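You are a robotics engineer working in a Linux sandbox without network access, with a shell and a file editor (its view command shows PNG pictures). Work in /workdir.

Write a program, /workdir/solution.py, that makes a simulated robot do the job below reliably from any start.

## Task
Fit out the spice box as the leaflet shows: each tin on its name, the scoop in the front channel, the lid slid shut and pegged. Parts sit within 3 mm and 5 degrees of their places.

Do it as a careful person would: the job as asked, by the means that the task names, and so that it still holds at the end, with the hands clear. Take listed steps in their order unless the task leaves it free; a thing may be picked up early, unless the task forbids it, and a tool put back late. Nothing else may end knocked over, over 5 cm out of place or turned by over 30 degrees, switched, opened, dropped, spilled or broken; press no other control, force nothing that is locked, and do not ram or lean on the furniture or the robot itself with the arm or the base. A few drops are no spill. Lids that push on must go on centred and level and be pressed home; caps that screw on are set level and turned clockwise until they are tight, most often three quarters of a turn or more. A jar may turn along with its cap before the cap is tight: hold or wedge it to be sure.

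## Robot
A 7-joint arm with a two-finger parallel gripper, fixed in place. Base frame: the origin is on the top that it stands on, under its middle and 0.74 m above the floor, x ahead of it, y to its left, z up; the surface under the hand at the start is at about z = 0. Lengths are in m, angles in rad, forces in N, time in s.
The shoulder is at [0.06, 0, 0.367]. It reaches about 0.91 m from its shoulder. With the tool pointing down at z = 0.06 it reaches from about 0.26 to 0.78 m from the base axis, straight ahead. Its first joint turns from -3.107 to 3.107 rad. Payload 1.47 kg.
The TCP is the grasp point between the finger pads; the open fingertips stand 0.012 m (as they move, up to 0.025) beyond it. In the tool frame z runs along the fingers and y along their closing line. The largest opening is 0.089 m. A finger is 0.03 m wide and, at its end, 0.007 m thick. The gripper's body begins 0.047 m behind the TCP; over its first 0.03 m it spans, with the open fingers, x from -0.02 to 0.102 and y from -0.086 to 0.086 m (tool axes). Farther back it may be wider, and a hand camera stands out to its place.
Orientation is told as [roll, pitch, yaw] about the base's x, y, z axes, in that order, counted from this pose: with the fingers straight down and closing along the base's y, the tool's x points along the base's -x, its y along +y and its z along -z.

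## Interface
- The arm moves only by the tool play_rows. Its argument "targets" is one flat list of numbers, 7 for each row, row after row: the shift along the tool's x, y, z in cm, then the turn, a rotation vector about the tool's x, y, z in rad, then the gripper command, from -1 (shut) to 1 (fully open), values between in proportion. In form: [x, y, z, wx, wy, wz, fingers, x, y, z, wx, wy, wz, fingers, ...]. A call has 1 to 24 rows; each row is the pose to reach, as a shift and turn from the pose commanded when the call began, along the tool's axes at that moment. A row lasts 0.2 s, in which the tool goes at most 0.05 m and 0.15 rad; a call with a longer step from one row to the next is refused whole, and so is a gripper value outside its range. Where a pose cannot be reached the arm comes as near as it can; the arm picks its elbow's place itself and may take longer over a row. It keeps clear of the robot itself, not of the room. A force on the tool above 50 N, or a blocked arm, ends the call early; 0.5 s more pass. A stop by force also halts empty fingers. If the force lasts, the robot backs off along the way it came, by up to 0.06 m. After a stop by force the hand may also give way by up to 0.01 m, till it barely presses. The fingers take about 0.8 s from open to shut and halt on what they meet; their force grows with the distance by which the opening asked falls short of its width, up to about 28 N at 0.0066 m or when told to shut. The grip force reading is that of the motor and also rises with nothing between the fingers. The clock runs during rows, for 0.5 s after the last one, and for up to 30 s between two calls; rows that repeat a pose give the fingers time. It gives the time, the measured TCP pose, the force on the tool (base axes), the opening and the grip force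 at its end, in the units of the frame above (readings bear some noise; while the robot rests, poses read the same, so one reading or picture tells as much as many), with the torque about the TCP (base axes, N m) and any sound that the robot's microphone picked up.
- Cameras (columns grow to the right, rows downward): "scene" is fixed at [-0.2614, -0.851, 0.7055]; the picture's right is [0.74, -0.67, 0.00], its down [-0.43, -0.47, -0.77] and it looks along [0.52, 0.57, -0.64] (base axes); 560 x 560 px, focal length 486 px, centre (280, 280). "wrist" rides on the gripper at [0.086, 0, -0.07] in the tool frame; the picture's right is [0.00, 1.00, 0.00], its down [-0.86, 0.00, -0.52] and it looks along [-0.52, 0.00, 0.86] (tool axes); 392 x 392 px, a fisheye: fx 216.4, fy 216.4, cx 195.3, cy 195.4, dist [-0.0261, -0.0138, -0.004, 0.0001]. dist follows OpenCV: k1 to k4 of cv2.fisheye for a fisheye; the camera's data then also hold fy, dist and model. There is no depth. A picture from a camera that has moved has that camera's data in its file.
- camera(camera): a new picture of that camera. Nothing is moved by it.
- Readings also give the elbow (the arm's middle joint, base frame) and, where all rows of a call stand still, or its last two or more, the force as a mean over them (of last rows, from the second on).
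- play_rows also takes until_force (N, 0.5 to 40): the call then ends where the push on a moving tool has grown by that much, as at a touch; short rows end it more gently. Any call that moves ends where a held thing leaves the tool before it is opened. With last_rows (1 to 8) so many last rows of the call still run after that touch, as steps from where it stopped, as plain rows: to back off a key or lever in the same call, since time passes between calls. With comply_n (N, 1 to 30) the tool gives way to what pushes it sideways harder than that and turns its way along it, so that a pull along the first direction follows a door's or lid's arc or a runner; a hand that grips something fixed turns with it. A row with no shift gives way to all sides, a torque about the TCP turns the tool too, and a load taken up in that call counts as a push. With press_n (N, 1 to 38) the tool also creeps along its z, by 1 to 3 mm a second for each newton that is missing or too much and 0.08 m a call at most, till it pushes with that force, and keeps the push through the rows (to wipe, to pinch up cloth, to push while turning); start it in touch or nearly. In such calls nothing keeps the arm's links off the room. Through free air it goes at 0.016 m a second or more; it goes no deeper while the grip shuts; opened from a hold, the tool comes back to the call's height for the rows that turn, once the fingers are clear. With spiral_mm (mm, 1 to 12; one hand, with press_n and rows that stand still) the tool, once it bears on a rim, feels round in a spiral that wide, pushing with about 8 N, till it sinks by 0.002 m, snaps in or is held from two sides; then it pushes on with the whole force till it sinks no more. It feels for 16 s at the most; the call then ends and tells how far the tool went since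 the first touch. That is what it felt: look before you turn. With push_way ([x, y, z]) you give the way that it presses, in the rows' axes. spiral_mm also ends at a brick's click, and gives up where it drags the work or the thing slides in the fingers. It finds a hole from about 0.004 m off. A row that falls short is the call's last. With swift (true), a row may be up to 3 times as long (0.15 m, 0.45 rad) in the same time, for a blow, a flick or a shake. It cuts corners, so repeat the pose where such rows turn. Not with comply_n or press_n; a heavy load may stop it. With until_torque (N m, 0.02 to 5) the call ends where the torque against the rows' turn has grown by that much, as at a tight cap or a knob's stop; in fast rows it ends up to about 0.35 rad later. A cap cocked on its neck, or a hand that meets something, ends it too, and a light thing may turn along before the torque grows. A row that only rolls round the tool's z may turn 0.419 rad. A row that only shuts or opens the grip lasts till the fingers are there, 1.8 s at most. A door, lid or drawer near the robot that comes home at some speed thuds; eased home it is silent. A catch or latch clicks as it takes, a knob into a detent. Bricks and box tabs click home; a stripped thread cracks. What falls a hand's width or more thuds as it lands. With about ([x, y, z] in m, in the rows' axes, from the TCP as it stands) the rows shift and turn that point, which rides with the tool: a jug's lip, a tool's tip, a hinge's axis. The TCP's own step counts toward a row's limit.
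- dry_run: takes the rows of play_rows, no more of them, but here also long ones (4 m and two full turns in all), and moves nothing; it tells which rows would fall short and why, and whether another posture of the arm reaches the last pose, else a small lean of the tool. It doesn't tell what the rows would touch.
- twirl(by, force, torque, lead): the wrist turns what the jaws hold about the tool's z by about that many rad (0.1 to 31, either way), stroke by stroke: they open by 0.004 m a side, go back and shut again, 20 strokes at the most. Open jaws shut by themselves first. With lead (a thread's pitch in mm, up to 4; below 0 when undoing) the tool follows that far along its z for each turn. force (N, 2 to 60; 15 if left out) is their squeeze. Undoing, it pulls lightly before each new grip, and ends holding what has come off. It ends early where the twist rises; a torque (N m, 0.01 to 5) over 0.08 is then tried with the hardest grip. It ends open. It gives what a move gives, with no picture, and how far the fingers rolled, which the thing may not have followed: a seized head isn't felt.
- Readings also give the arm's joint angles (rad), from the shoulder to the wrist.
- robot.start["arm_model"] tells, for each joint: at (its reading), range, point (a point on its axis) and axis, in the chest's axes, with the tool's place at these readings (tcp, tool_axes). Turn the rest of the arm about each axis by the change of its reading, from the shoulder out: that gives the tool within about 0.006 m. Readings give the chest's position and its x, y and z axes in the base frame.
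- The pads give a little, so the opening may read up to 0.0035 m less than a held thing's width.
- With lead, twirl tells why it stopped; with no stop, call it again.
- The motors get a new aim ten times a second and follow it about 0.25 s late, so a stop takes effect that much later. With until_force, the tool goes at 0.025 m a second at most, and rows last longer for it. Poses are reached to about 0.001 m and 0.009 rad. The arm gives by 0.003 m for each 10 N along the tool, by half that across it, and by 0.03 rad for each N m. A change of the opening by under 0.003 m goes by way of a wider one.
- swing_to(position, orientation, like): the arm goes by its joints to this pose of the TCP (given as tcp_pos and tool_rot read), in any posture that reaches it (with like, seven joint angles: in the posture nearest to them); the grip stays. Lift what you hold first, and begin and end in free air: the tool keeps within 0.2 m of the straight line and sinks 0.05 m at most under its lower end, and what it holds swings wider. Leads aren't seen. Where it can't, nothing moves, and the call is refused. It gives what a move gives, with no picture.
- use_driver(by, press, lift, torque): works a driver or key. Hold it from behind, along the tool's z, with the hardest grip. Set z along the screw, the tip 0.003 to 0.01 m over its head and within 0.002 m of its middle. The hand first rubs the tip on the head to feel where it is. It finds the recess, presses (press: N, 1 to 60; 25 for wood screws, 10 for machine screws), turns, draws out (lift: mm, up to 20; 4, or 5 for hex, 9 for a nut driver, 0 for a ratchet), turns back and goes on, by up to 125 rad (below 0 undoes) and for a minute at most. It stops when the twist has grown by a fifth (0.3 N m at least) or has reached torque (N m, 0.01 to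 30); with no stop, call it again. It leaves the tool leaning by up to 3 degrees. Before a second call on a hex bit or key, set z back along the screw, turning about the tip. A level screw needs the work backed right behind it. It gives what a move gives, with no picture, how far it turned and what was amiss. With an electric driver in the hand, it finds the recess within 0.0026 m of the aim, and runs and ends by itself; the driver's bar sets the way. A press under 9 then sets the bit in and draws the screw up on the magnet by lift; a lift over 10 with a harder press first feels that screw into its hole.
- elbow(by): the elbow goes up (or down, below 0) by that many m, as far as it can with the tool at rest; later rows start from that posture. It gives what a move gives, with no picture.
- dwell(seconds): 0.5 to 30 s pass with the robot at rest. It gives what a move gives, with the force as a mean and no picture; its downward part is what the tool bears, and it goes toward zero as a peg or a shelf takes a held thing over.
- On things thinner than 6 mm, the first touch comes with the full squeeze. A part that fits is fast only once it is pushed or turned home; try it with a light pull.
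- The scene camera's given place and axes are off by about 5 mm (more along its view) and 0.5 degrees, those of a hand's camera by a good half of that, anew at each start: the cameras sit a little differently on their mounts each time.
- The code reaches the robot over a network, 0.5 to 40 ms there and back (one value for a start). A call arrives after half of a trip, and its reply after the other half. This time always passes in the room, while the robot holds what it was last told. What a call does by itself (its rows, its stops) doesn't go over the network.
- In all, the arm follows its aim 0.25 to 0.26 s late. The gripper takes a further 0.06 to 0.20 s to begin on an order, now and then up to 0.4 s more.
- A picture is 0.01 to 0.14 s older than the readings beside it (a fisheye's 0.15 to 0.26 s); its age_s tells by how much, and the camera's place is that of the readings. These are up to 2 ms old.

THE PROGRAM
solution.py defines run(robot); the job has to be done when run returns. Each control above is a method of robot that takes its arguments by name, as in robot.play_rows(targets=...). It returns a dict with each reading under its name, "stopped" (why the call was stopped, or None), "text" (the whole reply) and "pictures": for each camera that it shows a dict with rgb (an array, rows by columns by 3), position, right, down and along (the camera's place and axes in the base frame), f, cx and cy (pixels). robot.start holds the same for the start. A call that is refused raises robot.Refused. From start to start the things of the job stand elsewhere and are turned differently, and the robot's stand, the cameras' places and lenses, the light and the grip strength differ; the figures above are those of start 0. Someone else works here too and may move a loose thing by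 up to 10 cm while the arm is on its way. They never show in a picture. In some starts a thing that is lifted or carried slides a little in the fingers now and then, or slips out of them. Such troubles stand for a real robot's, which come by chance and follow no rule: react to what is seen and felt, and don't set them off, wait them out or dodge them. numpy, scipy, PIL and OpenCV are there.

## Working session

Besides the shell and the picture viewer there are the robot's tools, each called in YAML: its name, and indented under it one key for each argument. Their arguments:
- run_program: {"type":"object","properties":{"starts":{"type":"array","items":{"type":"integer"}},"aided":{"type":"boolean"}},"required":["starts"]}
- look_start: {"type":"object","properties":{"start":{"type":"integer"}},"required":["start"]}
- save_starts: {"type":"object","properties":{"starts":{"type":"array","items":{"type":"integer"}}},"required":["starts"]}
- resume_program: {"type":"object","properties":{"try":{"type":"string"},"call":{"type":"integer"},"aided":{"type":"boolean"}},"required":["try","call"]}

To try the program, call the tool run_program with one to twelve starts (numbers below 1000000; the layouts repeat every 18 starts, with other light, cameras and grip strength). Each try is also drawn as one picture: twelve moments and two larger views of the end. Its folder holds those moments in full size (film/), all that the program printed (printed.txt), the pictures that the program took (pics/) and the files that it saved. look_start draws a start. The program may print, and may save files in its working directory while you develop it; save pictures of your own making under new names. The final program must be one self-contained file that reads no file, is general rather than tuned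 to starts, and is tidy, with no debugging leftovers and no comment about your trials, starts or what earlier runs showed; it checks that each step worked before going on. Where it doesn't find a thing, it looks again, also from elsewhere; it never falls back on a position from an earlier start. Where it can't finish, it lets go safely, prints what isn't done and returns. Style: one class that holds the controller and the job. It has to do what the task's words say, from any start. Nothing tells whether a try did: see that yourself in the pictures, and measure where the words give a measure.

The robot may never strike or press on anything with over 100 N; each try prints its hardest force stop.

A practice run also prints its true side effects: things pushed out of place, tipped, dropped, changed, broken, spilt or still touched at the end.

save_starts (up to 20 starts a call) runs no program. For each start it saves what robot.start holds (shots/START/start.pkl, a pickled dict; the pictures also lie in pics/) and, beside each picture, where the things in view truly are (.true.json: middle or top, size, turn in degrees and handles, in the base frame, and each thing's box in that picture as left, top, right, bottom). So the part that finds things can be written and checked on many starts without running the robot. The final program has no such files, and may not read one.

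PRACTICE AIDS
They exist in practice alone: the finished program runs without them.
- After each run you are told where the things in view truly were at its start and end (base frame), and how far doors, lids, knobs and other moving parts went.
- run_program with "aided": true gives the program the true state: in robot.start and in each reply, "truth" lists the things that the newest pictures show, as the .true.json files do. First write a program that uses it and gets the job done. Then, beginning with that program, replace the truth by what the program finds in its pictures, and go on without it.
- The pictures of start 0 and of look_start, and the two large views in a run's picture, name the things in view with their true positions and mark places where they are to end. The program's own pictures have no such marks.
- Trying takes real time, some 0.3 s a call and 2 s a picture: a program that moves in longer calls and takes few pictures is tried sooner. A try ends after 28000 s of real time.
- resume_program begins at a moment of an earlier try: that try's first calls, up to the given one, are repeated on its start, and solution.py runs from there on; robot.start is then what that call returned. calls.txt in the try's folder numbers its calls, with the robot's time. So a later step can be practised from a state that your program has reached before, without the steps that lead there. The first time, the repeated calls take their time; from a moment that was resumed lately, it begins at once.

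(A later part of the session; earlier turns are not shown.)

```bash
cd /workdir && wc -l src/*.py && cat build.sh && cat src/geom.py
```

```text
  172 src/arm.py
  252 src/find.py
  299 src/geom.py
  598 src/job.py
   83 src/m0.py
  222 src/see.py
 1626 total
#!/bin/bash
cd /workdir
{ cat src/geom.py; printf '\n\nclass Job:\n    """The robot'"'"'s controller and the job that it does."""\n\n'; cat src/arm.py; echo; cat src/see.py; echo; cat src/find.py; echo; cat src/job.py; } > dev/core.py
{ cat dev/core.py dev/devrun.py; echo "$1"; } > solution.py
python -m py_compile solution.py
"""Fit out the spice box: dividers, tins, scoop, sliding lid and peg."""
from contextlib import suppress
from functools import cache
from itertools import islice, product
from operator import itemgetter
from types import SimpleNamespace

import cv2
import numpy as np
from scipy.ndimage import gaussian_filter1d
from scipy.spatial.transform import Rotation

MM = 1e-3
DEG = np.pi / 180
first = itemgetter(0)

# The hand's frame is the tool's, turned so that it matches the base frame when
# the fingers point down: z runs up the fingers, y along their closing line, and
# the camera stands out along -x.
FLIP = np.array([-1.0, 1.0, -1.0])
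AXIS = np.array([0.06, 0.0])
OPEN = 0.0889
PLATE = (np.array([-0.14, -0.125, 0.07]), np.array([0.14, 0.225, 0.10]))

# Materials as log(R/G), log(G/B) and log brightness against the gripper's white body.
PAINTS = {
    'table': (-0.07, 0.035, -0.45), 'board': (0.19, 0.40, -0.1), 'wood': (0.36, 0.31, -0.5),
    'brass': (0.26, 0.82, -0.4), 'white': (0.02, 0.0, 0.2), 'black': (0.06, 0.0, -1.0),
    'red': (0.88, 0.10, -0.7), 'yellow': (0.24, 1.25, -0.3), 'purple': (0.40, -0.48, -0.6),
    'green': (-0.44, 0.48, -0.6)}
# Tins by cell, in the leaflet's order: the back row, then the front row.
TINS = {'turmeric': 'yellow', 'chilli': 'red', 'cumin': 'wood',
        'kokum': 'purple', 'salt': 'white', 'coriander': 'green'}
CELLS = [(-3.5 + 57 * i, 17.1 + 28.5 * j) for j in (1, -1) for i in (-1, 0, 1)]


def frame(p=(0, 0, 0), yaw=0.0, pitch=0.0, roll=0.0):
    T = np.eye(4)
    T[:3, :3] = Rotation.from_euler('xyz', [roll, pitch, yaw]).as_matrix()
    T[:3, 3] = p
    return T


def mm(x=0.0, y=0.0, z=0.0, yaw=0.0, pitch=0.0, roll=0.0):
    """A frame given in millimetres and degrees."""
    return frame((x * MM, y * MM, z * MM), yaw * DEG, pitch * DEG, roll * DEG)


def twist(x):
    T = np.eye(4)
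    T[:3, :3] = Rotation.from_rotvec(x[3:]).as_matrix()
    T[:3, 3] = x[:3]
    return T


def inv(T):
    return np.linalg.inv(T)


def apply(T, points):
    return points @ T[:3, :3].T + T[:3, 3]


def angles(T):
    """Yaw, pitch and roll."""
    return Rotation.from_matrix(T[:3, :3]).as_euler('xyz')[::-1]


def turn_of(T):
    return np.arccos(np.clip((np.trace(T[:3, :3]) - 1) / 2, -1, 1))


def tilt_of(T):
    return np.arccos(np.clip(T[2, 2], -1, 1))


def wrap(angle):
    return (angle + np.pi) % (2 * np.pi) - np.pi


def bearing(p):
    return np.arctan2(p[..., 1] - AXIS[1], p[..., 0] - AXIS[0])


def radius(p):
    return np.hypot(p[..., 0] - AXIS[0], p[..., 1] - AXIS[1])


def lattice(xs, ys, zs):
    return np.array([(x, y, z) for x in xs for y in ys for z in zs], float)


def ring(r, z, n, x=0.0, y=0.0):
    a = np.arange(n) * 2 * np.pi / n
    return np.stack([x + r * np.cos(a), y + r * np.sin(a), np.full(n, z, float)], 1)


def outline(x0, x1, y0, y1, z):
    """The four sides of a level rectangle, without its corners."""
    return ([((x0 + 2, y, z), (x1 - 2, y, z)) for y in (y0, y1)]
            + [((x, y0 + 2, z), (x, y1 - 2, z)) for x in (x0, x1)])


def shape(lines=(), circles=(), blocks=(), drums=(), inside=(), outside=(), step=10.0, period=360):
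    """A thing's model from measures in mm, about the middle of its underside.

    Lines and circles (r, z, x) are its edges; blocks (low, high) and upright drums
    (r, z0, z1) are its body; inside and outside list (points, paints) that should and
    should not be seen there. It looks the same after a turn by period degrees.
    """
    mid, half = [], []
    for a, b in np.array(lines, float):
        n = max(1, round(np.linalg.norm(b - a) / step))
        mid += [a + (b - a) * (k + 0.5) / n for k in range(n)]
        half += [(b - a) / (2 * n)] * n
    for r, z, x in circles:
        rim = ring(r, 0, int(np.clip(r * 1.6, 8, 32)))
        mid += list(rim + (x, 0, z))
        half += list(np.cross((0, 0, 1), rim) * 2.5 / len(rim))
    spots = [(np.array(points, float) * MM, paints.split(), sign)
             for sign, group in ((1, inside), (-1, outside)) for points, paints in group]
    hull = MM * np.vstack([[(0, 0, 0)], mid, *(lattice(*zip(low, high)) for low, high in blocks),
                           *(ring(r, z, 16) for r, *ends in drums for z in ends)])
    return SimpleNamespace(mid=np.array(mid) * MM, half=np.array(half) * MM, spots=spots, period=period * DEG,
                           blocks=np.array(blocks, float) * MM, drums=np.array(drums, float) * MM,
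                           hull=hull, middle=(hull.min(0) + hull.max(0)) / 2)


def slab(x, y, top):
    """A plain obstacle, by its half sides and the height of its top."""
    return shape([((0, 0, 0), (1, 0, 0))], blocks=[((-x, -y, -300), (x, y, top))])


def box_shape(empty):
    lines = outline(-95.5, 95.5, -80.5, 80.5, 69)[:3] + outline(-86.6, 77, -71.6, 71.6, 69)[:3]
    lines += [((x, -68, 58.1), (x, 68, 58.1)) for x in (79.5, 95.5)]
    lines += [((-80, y, 54.2), (75, y, 54.2)) for y in (-37.5, -43.4)]
    inside = [(lattice((-70, -25, 25, 70), (-76, 76), (69,)), 'wood'),
              (lattice((-91, 88), (-55, -20, 20, 55), (58,)), 'wood')]
    if empty:
        for (x, y), paint in zip(CELLS, TINS.values()):
            if paint != 'wood':
                lines += outline(x - 21, x + 21, y - 8, y + 8, 10.7)
                inside.append((lattice((x - 15, x, x + 15), (y - 4, y + 4), (11,)), paint + ' brass' * (paint == 'yellow')))
    walls = [((-95, 72, 0), (95, 80, 68.5)), ((-95, -80, 0), (95, -72, 68.5)), ((-95, -80, 0), (-87, 80, 68.5)),
             ((80, -80, 0), (95, 80, 57.5)), ((-87, -43, 0), (80, -38, 53.5)), ((-87, -72, 0), (80, -43, 37.5)),
             ((-95, -80, 0), (95, 80, 9.5))]
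    return shape(lines, [(3.5, 58.1, 87.5)], walls, inside=inside, step=12)


def divider_shape(length, notches, mouth):
    """A divider whose notches run from its middle height to the edge at height mouth."""
    end, back = length / 2, 44 - mouth
    cuts = np.r_[-end, [n + d for n in notches for d in (-3, 3)], end].reshape(-1, 2)
    lines = [((x, y - 0.6, 44), (x, y + 0.6, 44)) for x in (-end, end) for y in (-0.9, 0, 0.9)]
    for y in (-2.4, 2.4):
        lines += [((a + 3, y, mouth), (b - 3, y, mouth)) for a, b in cuts] + [((3 - end, y, back), (end - 3, y, back))]
        lines += [((x, y, 8), (x, y, 42)) for x in (-end, end)]
        lines += [((x, y, 22 + (mouth - 22) * 0.1), (x, y, 22 + (mouth - 22) * 0.8)) for x in cuts.ravel()[1:-1]]
    halves = [sorted((22, z + 0.3 - z / 73)) for z in (mouth, back)]
    blocks = [((a + 0.3, -2.1, z0), (b - 0.3, 2.1, z1)) for (z0, z1), spans in zip(halves, (cuts, [(-end, end)])) for a, b in spans]
    along = np.linspace(-end + 6, end - 6, 6)
    return shape(lines, blocks=blocks, period=180, inside=[(lattice(along, (0,), (6, 22, 40)), 'wood')],
                 outside=[(lattice((-end - 9, end + 9), (0,), (10, 25, 40)), 'wood'),
                          (np.r_[lattice(along[1:-1], (-22, 22), (30,)), lattice(along[1:-1], (0,), (-9, 53))], 'wood'),
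                          (lattice(notches, (0,), 22 + (mouth - 22) * np.array([0.5, 0.7, 0.9])), 'wood')])


def tin_shape(paint):
    paints = paint + ' brass' * (paint == 'yellow')
    return shape(circles=[(23.3, 29.6, 0), (23.3, 0.4, 0), (6.6, 45.7, 0)], drums=[(23.4, 0.6, 29.5), (6.9, 34, 45.6)], period=0,
                 inside=[(np.r_[ring(17, 24, 10), ring(17, 7, 5)], paints), (ring(3, 43, 4), 'brass yellow')],
                 outside=[(np.r_[ring(33, 20, 12), ring(18, -9, 6), ring(18, 39, 6)], paints)])


SHAPES = {
    'empty box': box_shape(True),
    'box': box_shape(False),
    'long divider': divider_shape(164.6, (-28.5, 28.5), 44),
    'short divider': divider_shape(108, (0,), 0),
    'scoop': shape([((-52, y, z), (16, y, z)) for y in (-5.9, 5.9) for z in (1, 11)]
                   + outline(20, 55, -10.4, 10.4, 12)[:3] + outline(20, 55, -10.4, 10.4, 0)[:2]
                   + [((x, y, z), (x, y + 4, z)) for x, z in ((-55, 11), (-55, 1), (55, 0.8)) for y in (-4, 0)]
                   + [((55, y, 2), (55, y, 10)) for y in (-10.4, 10.4)], step=6,
                   blocks=[((-54.5, -5.6, 1.2), (20, 5.6, 10.8)), ((20.5, -10, 0.4), (54.5, 10, 1.4)),
                           ((20.5, -10, 0.4), (54.5, -9, 11.6)), ((20.5, 9, 0.4), (54.5, 10, 11.6))],
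                   inside=[(lattice(range(-48, 20, 12), (0,), (7,)), 'black'), (lattice((26, 37, 49), (-7, 7), (7,)), 'black')],
                   outside=[(lattice(range(-48, 10, 14), (-14, 14), (7,)), 'black'), (lattice((-64, 64), (0,), (7,)), 'black'),
                            (lattice((28, 46), (-20, 20), (7,)), 'black')]),
    'lid': shape(outline(-90, 93.7, -75, 75, 5)[:2] + [((93.7, -72, 5), (93.7, 72, 5)), ((-93.7, -68, 3), (-93.7, 68, 3))],
                 [(10.1, 26.7, 0), (3.5, 5, 85.2)], [((-90, -74.5, 0), (93.3, 74.5, 4.6))], [(10.4, 14, 26.6)], step=12, period=180,
                 inside=[(lattice((-82, -40, 40, 76), (-64, -30, 30, 64), (5,)), 'wood'), (ring(5, 26, 5), 'brass yellow')],
                 outside=[(np.r_[lattice((-60, 0, 60), (-83, 83), (5,)), lattice((-102, 102), (-50, 0, 50), (5,))], 'wood')]),
    'peg': shape(circles=[(6.45, 35.6, 0), (6.5, 18.3, 0), (2.2, 0.6, 0)], drums=[(7, 19, 35), (3, 2, 18)], period=0,
                 inside=[(np.r_[ring(3, 33, 4), ring(3, 24, 4)], 'brass yellow')], outside=[(ring(17, 30, 8), 'brass yellow')]),
    'block': shape(outline(-15, 15, -15, 15, 19), [(3.5, 19, 0)], [((-15, -15, 0), (15, 15, 18.6))], step=6, period=90,
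                   inside=[(ring(10, 19, 8), 'board')], outside=[(ring(1, 19, 3), 'board table')]),
    'leaflet': shape([((-200, -96, 1), (200, -96, 1))], step=25,
                     blocks=[((-214, -96 + 0.725 * z, z), (214, 100, z + 27)) for z in range(0, 265, 27)],
                     inside=[([(x, -96 + 0.725 * z, z) for x in (-200, 200) for z in (10, 60, 110, 160)], 'white'),
                             (lattice(range(-180, 181, 40), (-89,), (10,)), 'white'),
                             (lattice(range(-180, 181, 40), (-110,), (1,)), 'table board')],
                     outside=[([(x, -96 + 0.725 * z, z) for x in (-222, 222) for z in (10, 60)], 'white')]),
    **{name: tin_shape(paint) for name, paint in TINS.items()}}

SOLID_BOX = slab(95.5, 80.5, 69)
TABLE = (slab(1000, 1000, -1), np.eye(4))

# Per kind of part: the opening to come down with, the width held and the opening that lets go.
JAWS = {'long divider': (0.022, 0.0048, 0.012), 'short divider': (0.022, 0.0048, 0.012),
        'scoop': (0.026, 0.012, 0.0152), 'lid': (0.040, 0.021, 0.036), 'peg': (0.026, 0.014, 0.024),
        **dict.fromkeys(TINS, (0.030, 0.014, 0.019))}
# The job's steps: each part and its place in the box's frame.
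STEPS = [('long divider', mm(-3.5, 17.1, 10)), ('short divider', mm(-32, 17.1, 10, 90)), ('short divider', mm(25, 17.1, 10, 90)),
         *[(name, mm(x, y, 10)) for name, (x, y) in zip(TINS, CELLS)],
         ('scoop', mm(-3.5, -57.5, 38)), ('lid', mm(2.3, 0, 58.1)), ('peg', mm(87.5, 0, 45.1))]
RUN_UP = 0.19

KINDS = {'long divider': 'divider', 'short divider': 'divider', 'scoop': 'scoop', 'lid': 'lid', 'peg': 'peg', **dict.fromkeys(TINS, 'tin')}
# (pitch, roll) in degrees: the ways that each kind rests on a flat top, and others in which it may lean on something.
RESTS = {'divider': [(0, 0), (0, 90), (0, 180)], 'tin': [(0, 0), (90, 0), (136, 0), (180, 0)], 'lid': [(0, 0)],
         'scoop': [(0, 0), (0, 90), (0, -90), (0, 180)], 'peg': [(0, 0), (90, 0), (180, 0)]}
LEANS = {'divider': [(p, r) for p in (0, -16, 16, -35, 35) for r in (0, 30, 60, 90) if p or r % 90] + [(-90, 0), (90, 0)],
         'tin': [(25, 0), (55, 0)], 'lid': [(12, 0), (28, 0), (0, 12), (0, 28)],
         'scoop': [(p, r) for p in (0, -22, 22) for r in (0, -50, 50, 180) if p or r % 180], 'peg': [(30, 0), (60, 0)]}


def laid(name, pitch, roll, z=0.0):
    """A part's pose at some angles in degrees, with its middle over the origin and its lowest point at z mm."""
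    T = mm(pitch=pitch, roll=roll)
    T[:3, 3] = (*-apply(T, SHAPES[name].middle)[:2], z * MM - apply(T, SHAPES[name].hull)[:, 2].min())
    return T


def pinches(name):
    """(cost, frame, width, twists) for each place where a part can be held.

    The frame lies midway between the pads, its y along their closing line. By the twists
    (degrees) that line may be off about x, for the pads to square the part as they shut.
    """
    kind = KINDS[name]
    if kind == 'divider':
        end = SHAPES[name].hull[:, 0].max() / MM
        xs = (0, 14, -14, end - 26, 26 - end, end - 12, 12 - end) if end > 60 else (16, -16, 30, -30, end - 12, 12 - end)
        return ([(abs(x) / 100, mm(x, 0, z), 0.0048, (0,)) for x in xs for z in (10, 22, 34)]
                + [(0.5 + abs(x) / 100, mm(x, y, 22, roll=90), 0.044, (0,)) for x in xs for y in (-2.4, 2.4)])
    if kind == 'scoop':
        return [(abs(x + 11) / 20, mm(x, 0, 6, roll=roll), 0.012, (0, -16, 16, -26, 26, -32, 32, -38, 38))
                for x in (-40, -25, -11, 2) for roll in (0, 90)]
    rounds = {'tin': [(0, 19, 0.047), (0, 12, 0.047), (0.6, 41, 0.014)], 'lid': [(0, 21, 0.021)], 'peg': [(0, 24, 0.014), (0, 30, 0.014)]}
    return [(cost, mm(z=z, yaw=yaw), width, (0,)) for cost, z, width in rounds[kind] for yaw in range(0, 180, 15)]


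@cache
def landings(name):
    """The costs and the poses of the ways to let a part go on the table; a cost tells the work that is left after it."""
    kind = KINDS[name]
    if kind == 'divider':
        ways = [(0, laid(name, 0, 0))] + [(10, laid(name, 0, roll)) for roll in (-90, 90, 180)]
        ways += [(4, mm(z=0.3, roll=lean) @ laid(name, pitch, 0)) for pitch in (-90, 90) for lean in (-7, 7)]
    elif kind == 'scoop':
        rolls = {0: 0, 20: 0.4, 40: 1, 90: 6, 105: 6.5, 115: 7, 180: 13}
        ways = [(cost + pitch / 25, laid(name, pitch, sign * roll)) for roll, cost in rolls.items() for sign in (-1, 1) for pitch in (0, 10, 20)]
    else:
        tilts = {'tin': {0: 0, 12: 0.3, 24: 0.6, 36: 1.2, 75: 6.5, 90: 6, 105: 6.5, 136: 12}, 'lid': {0: 0},
                 'peg': {60: 1, 75: 0.4, 90: 0, 105: 0.4, 120: 1}}[kind]
        ways = [(cost, laid(name, tilt, 0) @ mm(yaw=yaw)) for tilt, cost in tilts.items() for yaw in range(0, 360 if tilt else 1, 15)]
    return tuple(map(np.array, zip(*ways)))


def grip(T, width, wide, held=None):
    """A way to take a part: the hand's pose in its frame before and after the fingers shut, and their openings."""
    return SimpleNamespace(T=T, held=T if held is None else held, width=width, wide=wide)


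def plate_gap(points):
    """How far the nearest of these points is from the robot's plate, seen from above."""
    over = np.maximum(PLATE[0][:2] - points[..., :2], points[..., :2] - PLATE[1][:2])
    return (np.linalg.norm(np.maximum(over, 0), axis=-1) + np.minimum(over.max(-1), 0)).min(-1)


def finger_reach(opening):
    """How far the fingertips stand beyond the TCP, in mm; they move on an arc."""
    return np.sqrt(55 ** 2 - max(opening / 2 / MM - 9, 0) ** 2) - 30


@cache
def hand_points(opening):
    """Points all over the fingers, the gripper's body and the camera, in the hand's frame."""
    w, tip, across = opening / 2 / MM, -finger_reach(opening), np.linspace(-15, 15, 7)
    return MM * np.vstack([
        lattice(across, (-w - 7, -w, w, w + 7), (tip, tip + 5)),
        lattice(across, (-w - 14.5, -w - 7, -w, w, w + 7, w + 14.5), tip + np.arange(9, 42, 8)),
        lattice((-15, 15), (-w - 38, -w - 20, w + 20, w + 38), (33, 47)),
        lattice((-30, 0, 30), (-55, 0, 55), (50, 80, 120, 160, 220, 270)), lattice((-102, -70, -45), (-22, 0, 22), (50, 70, 90))])


class Trouble(Exception):
    """A step did not go as planned."""
```

```bash
cd /workdir && cat src/arm.py src/see.py
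```

```text
    def __init__(self, robot):
        self.robot = robot
        self.state = robot.start
        self.opening = OPEN
        self.mount = np.eye(4)      # correction of the wrist camera's given frame
        self.box = None
        self.leaflet = []           # (model, pose), once seen
        self.fitted = []            # (model, pose in the box's frame)
        self.boards = []            # (model, pose)
        self.overview = []
        self.emptied = []           # spots that were cleared after the overview was taken
        self.parked = []            # spots where a part was laid down or lost since
        self.blocked = []           # poses of the hand at which taking a part has failed
        self.held = None            # name of the part in the fingers
        self.grasp = None           # how it was taken
        self.gripped = None         # its pose in the hand's frame, as taken
        self.carried = None         # the same as last measured
        self.ceiling = 0.0          # height to keep above while a part stands on end
        self.last_seen = None       # where the part of this step left the fingers

    # --------------------------------------------------------------------- arm

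    @property
    def hand(self):
        return frame(self.state['tcp_pos'], *self.state['tool_rot'][::-1])

    def rows(self, poses):
        back, out, turn = inv(self.hand), [], np.zeros(3)
        for T in poses:
            step = back @ T
            short = Rotation.from_matrix(step[:3, :3]).as_rotvec()
            long = short * (1 - 2 * np.pi / max(np.linalg.norm(short), 1e-6))
            turn = min(short, long, key=lambda w: np.linalg.norm(w - turn)) if short.any() else short
            out += [*(100 * FLIP * step[:3, 3]), *(FLIP * turn), 2 * self.opening / OPEN - 1]
        return [float(v) for v in out]

    def play(self, poses, **options):
        """Run the poses as rows; False if the call was stopped."""
        self.state = self.robot.play_rows(targets=self.rows(poses), **options)
        if self.held and (self.state['width'] < 0.5 * self.grasp.width or 'left the tool' in (self.state['stopped'] or '')):
            raise Trouble(f'the {self.part_with()} slipped out of the fingers')
        return not self.state['stopped']

    def part_with(self):
        """Note that the held part is no longer in the fingers, and where that happened; returns its name."""
        name, self.held = self.held, None
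        self.last_seen = apply(self.hand @ self.carried, SHAPES[name].middle) * (1, 1, 0)
        self.parked.append(self.last_seen)
        return name

    def route(self, goals, height=None, step=0.04, turn=0.12):
        """Poses along the way to each goal: round the robot's column, with the wrist turning the way it is free to.

        With a height, the hand rises to it before it goes across.
        """
        def numbers(T, near):
            yaw, pitch, roll = angles(T)
            return np.r_[T[:3, 3], near + wrap(yaw - bearing(T[:3, 3]) - near), pitch, roll]

        here, poses = numbers(self.hand, np.pi - self.state['joint angles'][6]), []
        for T in goals:
            goal = numbers(T, np.pi)
            if abs(wrap(goal[3] - here[3])) < 0.1:
                goal = numbers(T, here[3])
            stops = [goal]
            if height and (np.hypot(*(goal - here)[:2]) > 0.02 or np.abs(goal - here)[3:].max() > 0.2):
                stops = [np.r_[q[:2], max(q[2], height), q[3:]] for q in (here, goal)] + stops
            for stop in stops:
                leg = np.linspace(here, stop, 61)
                if np.hypot(*(stop - here)[:2]) > 0.1:
                    least = np.minimum(np.linspace(radius(here), radius(stop), 61) + 0.1 * np.sin(np.linspace(0, np.pi, 61)), 0.25)
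                    leg[:, :2] = AXIS + (leg[:, :2] - AXIS) * np.maximum(1, least / radius(leg))[:, None]
                leg[:, 3] += bearing(leg)
                gaps = np.diff(leg, axis=0)
                cost = np.r_[0, np.cumsum(np.maximum(np.linalg.norm(gaps[:, :3], axis=1) / step, np.abs(gaps[:, 3:]).sum(1) / turn))]
                for at in np.linspace(0, cost[-1], int(np.ceil(cost[-1] - 1e-6)) + 1)[1:]:
                    q = [np.interp(at, cost, column) for column in leg.T]
                    poses.append(frame(q[:3], *q[3:]))
                here = stop
        return poses or [goals[-1]]

    def go(self, goal, height=None, step=0.04, rest=0, **options):
        """Move to a pose; False if something stopped the hand on the way."""
        poses = self.route([goal], height, min(step, 0.028) if self.held else step, 0.09 if self.held else 0.12)
        poses += poses[-1:] * rest
        while poses:
            n = len(poses) if len(poses) <= 24 else 20
            if not self.play(poses[:n], **options):
                return False
            poses = poses[n:]
        return True

    def move(self, goal, height=None, **options):
        if not self.go(goal, height, **options) or np.linalg.norm((self.hand - goal)[:3, 3]) > 0.02:
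            raise Trouble(f"the arm did not get to {np.round(goal[:3, 3], 3)}: {self.state['stopped']}")

    def clear_height(self, goal):
        """The height at which the hand and its load pass over everything on the way to a goal, the leaflet too."""
        floor = max(self.ceiling, 0.115 if self.held == 'lid' else 0.085 if self.held else 0.1)
        points = np.vstack([hand_points(self.opening), self.load()])
        height = max(floor - (points @ T[2, :3]).min() for T in [self.hand] + self.route([goal]))
        while height < 0.33 and any(self.collides(T, self.opening, self.leaflet, 0.02, self.load())
                                    for T in self.route([goal], height, 0.02) if T[2, 3] > height - 0.001):
            height += 0.025
        return height

    def travel(self, goal):
        """A longer move above everything, which ends with the elbow up and comes down by feel."""
        height = self.clear_height(goal)
        above = frame((0, 0, max(0, height - goal[2, 3]))) @ goal
        if np.hypot(*(goal - self.hand)[:2, 3]) > 0.02 or turn_of(inv(goal) @ self.hand) > 0.2 or self.hand[2, 3] > above[2, 3]:
            self.move(above, height)
            side = np.cross([*(goal[:2, 3] - AXIS) / radius(goal[:3, 3]), 0], self.state['elbow'] - np.r_[AXIS, 0])[2]
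            if abs(side) > 0.09 and radius(goal[:3, 3]) > 0.23 and tilt_of(goal) < 0.5:
                self.state = self.robot.elbow(by=0.3)
        if np.linalg.norm((self.hand - goal)[:3, 3]) > 0.002:
            self.move(goal, step=0.015, until_force=4)

    def load(self):
        """Points of the held part in the hand's frame."""
        return apply(self.carried, SHAPES[self.held].hull) if self.held else np.zeros((0, 3))

    def settle(self, goal, within=0.4 * MM):
        """Creep up on a pose until the readings agree with it."""
        for _ in range(7):
            free = self.go(goal, step=0.015, rest=2, until_force=4)
            miss = (self.hand - goal)[:3, 3]
            if np.linalg.norm(miss) > (0.01 if free else 0.004):
                raise Trouble(f"the hand did not get to {np.round(goal[:3, 3], 3)}: {self.state['stopped']}")
            if not free or np.abs(miss[:2]).max() < within and abs(miss[2]) < 2 * within and turn_of(inv(goal) @ self.hand) < 0.009:
                break

    def touch(self, goal, force, step=0.003):
        """Go slowly toward a pose; True if the hand met something."""
        met = not self.go(goal, step=step, until_force=force)
        self.play([self.hand] * 2)
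        return met

    def fingers(self, opening):
        self.opening = opening
        self.play([self.hand])
        self.play([self.hand] * 2)

    def reachable(self, goals, opening):
        """Whether the arm can travel to the first of some poses and go on through the others."""
        before, self.opening = self.opening, opening
        rows = self.rows(self.route(goals[:1], self.clear_height(goals[0]), 0.15, 0.7) + goals[1:])
        self.opening = before
        return len(rows) <= 24 * 7 and 'every row is in reach' in self.robot.dry_run(targets=rows)['text']

    @staticmethod
    def strain(T):
        """How awkward a pose is for the arm: 0 is easy, and from 10 on it is not worth asking for."""
        p, up = T[:3, 3], T[:3, 2]
        out = np.r_[(p[:2] - AXIS) / radius(p), 0]
        out -= up * (out @ up)
        span = np.linalg.norm(p + 0.247 * up - 0.076 * out / np.linalg.norm(out) - (*AXIS, 0.367))
        wrist = abs(wrap(angles(T)[0] - bearing(p) - np.pi)) / DEG
        return (np.interp(wrist, (90, 130, 152, 160), (0, 0.3, 2, 10))
                + np.interp(span, (0.06, 0.09, 0.15, 0.61, 0.645, 0.655), (10, 1.5, 0, 0, 1, 10))
                + 40 * max(0, radius(p + 0.25 * up) - max(0.6, radius(p) + 0.05)))

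    @staticmethod
    def collides(T, opening, things, margin, load=np.zeros((0, 3))):
        points = apply(T, np.vstack([hand_points(opening), load]))
        for model, pose in things:
            local = apply(inv(pose), points)
            if (any(((local > low - margin) & (local < high + margin)).all(1).any() for low, high in model.blocks)
                    or any(((np.hypot(*local[:, :2].T) < r + margin) & (np.abs(2 * local[:, 2] - z0 - z1) < z1 - z0 + 2 * margin)).any()
                           for r, z0, z1 in model.drums)):
                return True
        return False
    # ---------------------------------------------------------------- pictures

    def develop(self, picture, hand, width):
        """A picture with its camera's frame and a map for each paint."""
        rgb = picture['rgb'].astype(np.float32)
        log = np.log(cv2.GaussianBlur(rgb, (0, 0), 0.6) + 6)
        hue = np.stack([log[..., 0] - log[..., 1], log[..., 1] - log[..., 2], log.mean(2)], 2)
        hue -= np.median(hue[350:385, 120:270], axis=(0, 1))
        apart = (hue[:, :, None] - np.array(list(PAINTS.values()), np.float32)) / (0.06, 0.12, 0.45)
        label = (apart ** 2).sum(3).argmin(2)
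        camera = np.eye(4)
        u, _, v = np.linalg.svd(np.array([picture['right'], picture['down'], picture['along']]).T)
        camera[:3, :3], camera[:3, 3] = u @ v, picture['position']
        return SimpleNamespace(
            rgb=rgb, hue=hue, camera=camera, hand=hand, width=width, dist=picture['dist'],
            focal=np.array([picture['f'], picture.get('fy', picture['f'])]), centre=np.array([picture['cx'], picture['cy']]),
            paint={name: cv2.GaussianBlur((label == k).astype(np.float32), (0, 0), 0.6) for k, name in enumerate(PAINTS)})

    def eye(self, view):
        return (view.camera @ self.mount)[:3, 3]

    def project(self, view, points, mount=None):
        c = apply(inv(view.camera @ (self.mount if mount is None else mount)), points)
        r = np.hypot(c[..., 0], c[..., 1]) + 1e-9
        a = np.arctan2(r, c[..., 2])
        bent = a * np.polyval([*view.dist[::-1], 1], np.minimum(a, 1.3) ** 2)
        return view.centre + view.focal * c[..., :2] * (bent / r)[..., None]

    @staticmethod
    def sample(image, pixels, how=cv2.INTER_LINEAR):
        flat = pixels.reshape(len(pixels), -1, 2).astype(np.float32)
        values = cv2.remap(image, flat[..., 0], flat[..., 1], how)
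        return values.reshape(pixels.shape[:-1] + image.shape[2:])

    @staticmethod
    def hidden(eye, points, blocks, drums=()):
        """Which points lie behind the blocks or drums, as seen from the eye."""
        ray = points - eye
        ray[np.abs(ray) < 1e-9] = 1e-9
        out = np.zeros(points.shape[:-1], bool)
        for low, high in blocks:
            a, b = (low - eye) / ray, (high - eye) / ray
            enter, leave = np.minimum(a, b).max(-1), np.maximum(a, b).min(-1)
            out |= (enter < leave) & (leave > 0) & (enter < 0.996)
        for r, z0, z1 in drums:
            a, b = (z0 - eye[2]) / ray[..., 2], (z1 - eye[2]) / ray[..., 2]
            level = (ray[..., :2] ** 2).sum(-1)
            nearest = -(ray[..., :2] @ eye[:2]) / level
            chord = np.sqrt(np.maximum(nearest ** 2 - (eye[:2] @ eye[:2] - (0.96 * r) ** 2) / level, 0))
            enter, leave = np.maximum(np.minimum(a, b), nearest - chord), np.minimum(np.maximum(a, b), nearest + chord)
            out |= (enter < leave) & (leave > 0) & (enter < 0.996)
        return out

    def in_sight(self, view, points, others=()):
        """Which points are in the picture and not behind the hand, the robot's plate or the other things."""
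        eye, pixels = self.eye(view), self.project(view, points)
        seen = (np.abs(pixels - 195.5).max(-1) < 190) & (np.linalg.norm(pixels - 195.5, axis=-1) < 208)
        w = view.width / 2
        hand = [((-0.017, w + 0.0003, -0.03), (0.017, w + 0.012, 0.06)), ((-0.017, -w - 0.012, -0.03), (0.017, -w - 0.0003, 0.06)),
                ((-0.018, w + 0.003, -0.002), (0.018, w + 0.025, 0.06)), ((-0.018, -w - 0.025, -0.002), (0.018, -w - 0.003, 0.06)),
                ((-0.03, -0.09, 0.04), (0.03, 0.09, 0.2))]
        for T, blocks, drums in [(view.hand, np.array(hand), ()), (np.eye(4), [PLATE], ())] + [(T, s.blocks, s.drums) for s, T in others]:
            seen &= ~self.hidden(apply(inv(T), eye), apply(inv(T), points), blocks, drums)
        return seen

    def edges(self, model, eye):
        """Middles and half spans of the edge pieces that the thing turns to an eye, in its own frame."""
        mid, half = [model.mid], [model.half]
        for r, z0, z1 in model.drums:
            if np.hypot(*eye[:2]) > 1.2 * r + 0.3 * abs(eye[2] - z1):
                for side in (-1, 1):
                    a = np.arctan2(eye[1], eye[0]) + side * np.arccos(r / np.hypot(*eye[:2]))
                    mid.append(lattice([r * np.cos(a)], [r * np.sin(a)], np.linspace(z0, z1, 7)[1::2]))
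                    half.append(np.tile((0, 0, (z1 - z0) / 7), (3, 1)))
        mid, half = np.vstack(mid), np.vstack(half)
        free = ~self.hidden(eye, mid, model.blocks, model.drums)
        return mid[free], half[free]

    def beside(self, model, points, eye):
        """Those of the points that an eye sees clear of the thing's outline."""
        far = eye + 2 * (points - eye)
        return points[~self.hidden(eye, far, [(low - 0.002, high + 0.002) for low, high in model.blocks],
                                   [drum + (0.003, -0.002, 0.002) for drum in model.drums])]

    def trace(self, view, model, T, reach, others):
        """Look for the model's edges within reach pixels: points, pixels found, normals and weights."""
        mid, half = self.edges(model, apply(inv(T), self.eye(view)))
        span = apply(T, mid[:, None] + half[:, None] * np.linspace(-1, 1, 7)[:, None])
        line = self.project(view, span)
        along = line[:, -1] - line[:, 0]
        keep = self.in_sight(view, span[:, ::3], others).all(1) & (np.linalg.norm(along, axis=1) > 0.3)
        mid, line, along = mid[keep], line[keep], along[keep]
        if not len(mid):
            return mid, np.zeros((0, 2)), np.zeros((0, 2)), np.zeros(0)
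        normal = along[:, ::-1] * (-1, 1) / np.linalg.norm(along, axis=1)[:, None]
        s = np.arange(-reach - 1.75, reach + 1.76, 0.25)
        profile = self.sample(view.rgb, line[:, :, None] + normal[:, None, None] * s[:, None], cv2.INTER_CUBIC).mean(1)
        slope = 4 * np.linalg.norm(gaussian_filter1d(profile, 2.4, axis=1, order=1), axis=2)[:, 6:-6]
        before, at, after, s = slope[:, :-2], slope[:, 1:-1], slope[:, 2:], s[7:-7]
        merit = np.where((at >= before) & (at > after), np.sqrt(at) * np.exp(-0.5 * (s / reach) ** 2), 0)
        i, k = np.arange(len(mid)), merit.argmax(1)
        before, at, after = before[i, k], at[i, k], after[i, k]
        offset = s[k] + np.clip(0.125 * (before - after) / (before - 2 * at + after - 1e-9), -0.25, 0.25)
        weight = np.where(merit[i, k] > 0, np.clip((at - 1.5) / 6, 0, 1), 0)
        return mid, line[:, 3] + normal * offset[:, None], normal, weight

    def fit(self, model, T, views, play, others=(), pivot=None, reaches=(3, 2, 1.5), calibrate=False):
        """Move the model onto its edges; play gives the likely error in mm and degrees along the pivot's axes."""
        pivot = T if pivot is None else pivot
        scale = np.r_[np.array(play) * np.repeat([MM, DEG], 3), np.repeat([3 * MM, 0.3 * DEG], 3) * calibrate]
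        free = np.flatnonzero(scale)
        mount, x = self.mount, np.zeros(12)

        def placed(x):
            return pivot @ twist((x * scale)[:6]) @ inv(pivot) @ T, mount @ twist((x * scale)[6:])

        def misses(x):
            pose, camera = placed(x)
            return np.concatenate([((self.project(v, apply(pose, mid), camera) - found) * normal).sum(1)
                                   for v, (mid, found, normal, _) in zip(views, traces)])

        for reach in reaches:
            traces = [self.trace(v, model, placed(x)[0], reach, others) for v in views]
            weight = np.concatenate([t[3] for t in traces])
            slopes = np.stack([misses(x + 0.01 * np.eye(12)[k]) - misses(x) for k in free], 1) / 0.01
            for _ in range(6):
                miss = misses(x)
                w = weight / (1 + (miss / (0.25 * reach)) ** 2) / 0.6 ** 2
                x[free] -= np.linalg.solve(slopes.T @ (slopes * w[:, None]) + np.eye(len(free)), slopes.T @ (w * miss) + x[free])
            self.mount = placed(x)[1]
        return placed(x)[0]

    def support(self, model, T, views, others=()):
        """How well the pictures bear a pose out, by edges and by paints, each from 0 to 1."""
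        hits = []
        for view in views:
            mid, found, _, weight = self.trace(view, model, T, 1.5, others)
            hits += list(np.minimum(1, 2 * weight) * (np.linalg.norm(found - self.project(view, apply(T, mid)), axis=1) < 0.8))
        shares = []
        for points, paints, sign in model.spots:
            values = []
            for view in views:
                world = apply(T, points if sign > 0 else self.beside(model, points, apply(inv(T), self.eye(view))))
                if not len(world):
                    continue
                shown = sum(self.sample(view.paint[p], self.project(view, world)) for p in paints)
                values += list(shown[self.in_sight(view, world, others)])
            shares.append(np.mean(values) if values else 0.5)
        return (np.mean(hits), self.blend(model, shares)) if len(hits) >= 6 else (0.0, 0.0)

    @staticmethod
    def blend(model, shares):
        """One mark for the shares of each group of spots that show their paint."""
        inside = [0.05 + share for share, (_, _, sign) in zip(shares, model.spots) if sign > 0]
        outside = [1 - 0.8 * share for share, (_, _, sign) in zip(shares, model.spots) if sign < 0]
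        return np.prod(inside, axis=0) ** (1 / len(inside)) * np.prod(outside, axis=0)

    def scan(self, model, rest, views, centre, reach, cell, others=(), most=3):
        """The likeliest poses within reach of a centre, for a thing that rests as given but for its yaw."""
        zenith = apply(inv(rest), rest[:3, 3] + (1e-4, 0, 5.0))
        mid, half = self.edges(model, zenith)
        mid, half = apply(rest, mid), half @ rest[:3, :3].T
        level = np.abs(half[:, 2]) < 0.85 * np.linalg.norm(half, axis=1)
        mid, half = mid[level], half[level]
        probes = [(p, 'edge', 0, np.exp(-2j * (np.arctan2(h[1], h[0]) + np.pi / 2)) / len(mid)) for p, h in zip(mid, half)]
        for group, (points, paints, sign) in enumerate(model.spots, 1):
            points = points if sign > 0 else self.beside(model, points, zenith)
            probes += [(p, tuple(paints), group, 1 / len(points)) for p in apply(rest, points)]
        places = np.array([probe[0] for probe in probes])
        layers = np.round(places[:, 2] / cell).astype(int)
        size = np.hypot(*places[:, :2].T).max()
        n, pad = int(reach / cell), int(size / cell) + 2
        ticks = np.arange(-n - pad, n + pad + 1) * cell
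        ground = np.stack(np.meshgrid(centre[0] + ticks, centre[1] + ticks, [0.0]), -1)[:, :, 0]
        fields = {}
        for z in set(layers):
            plane = ground + (0, 0, z * cell)
            kinds = {probe[1] for probe, layer in zip(probes, layers) if layer == z}
            total, count = dict.fromkeys(kinds, 0), 0.25
            for view in views:
                pixels = self.project(view, plane)
                seen = self.in_sight(view, plane[::3, ::3], others).astype(np.float32)
                seen = cv2.erode(cv2.resize(seen, plane.shape[:2]), np.ones((2, 2)))
                seen *= ((self.eye(view)[2] - z * cell) / np.linalg.norm(plane - self.eye(view), axis=2)).astype(np.float32) ** 2
                count = count + seen
                for kind in kinds:
                    if kind == 'edge':
                        flat = cv2.GaussianBlur(self.sample(view.rgb, pixels), (0, 0), 0.7)
                        gx, gy = cv2.Sobel(flat, -1, 1, 0) / 8, cv2.Sobel(flat, -1, 0, 1) / 8
                        value = ((gx + 1j * gy) ** 2).sum(2) / ((gx ** 2 + gy ** 2).sum(2) + 8.0 ** 2)
                    else:
                        value = self.sample(sum(view.paint[p] for p in kind), pixels)
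                    total[kind] = total[kind] + seen * value
            fields.update({(z, kind): total[kind] / count for kind in kinds})
        period = model.period if tilt_of(rest) < 0.1 else 2 * np.pi
        best, best_yaw = np.full((2 * n + 1,) * 2, -1, np.float32), np.zeros((2 * n + 1,) * 2, np.float32)
        for yaw in np.linspace(0, period, max(1, round(period * size / cell / 1.5)), endpoint=False):
            sums = np.zeros((len(model.spots) + 1, *best.shape), np.float32)
            corners = pad + np.round(apply(frame(yaw=yaw), places)[:, :2] / cell).astype(int)
            for (col, row), z, (_, kind, group, share) in zip(corners, layers, probes):
                patch = fields[z, kind][row:row + len(best), col:col + len(best)]
                sums[group] += patch * np.float32(share) if group else (patch * np.complex64(share * np.exp(-2j * yaw))).real
            score = (0.25 + sums[0]) * self.blend(model, sums[1:])
            best_yaw[score > best] = yaw
            best = np.maximum(best, score)
        found = []
        for _ in range(most):
            row, col = np.unravel_index(best.argmax(), best.shape)
            found.append((float(best[row, col]), frame(ground[pad + row, pad + col], best_yaw[row, col]) @ rest))
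            cv2.circle(best, (int(col), int(row)), int(np.clip(0.5 * size, 0.01, 0.03) / cell), -1, -1)
        return found

    def shade(self, views, points):
        """The mean log brightness at some points."""
        values = [self.sample(v.hue, self.project(v, points))[self.in_sight(v, points), 2] for v in views]
        return np.mean(np.concatenate(values)) if sum(map(len, values)) else np.nan

    def hole_last(self, T, views):
        """A lid's pose turned so that its x runs toward the end with the peg hole."""
        def dip(pose):
            return self.shade(views, apply(pose, MM * ring(1, 4, 4, 85))) - self.shade(views, apply(pose, MM * lattice([85], (-8, 8), [5])))
        return min(T, T @ mm(yaw=180), key=lambda pose: np.nan_to_num(dip(pose), nan=-0.25))
```

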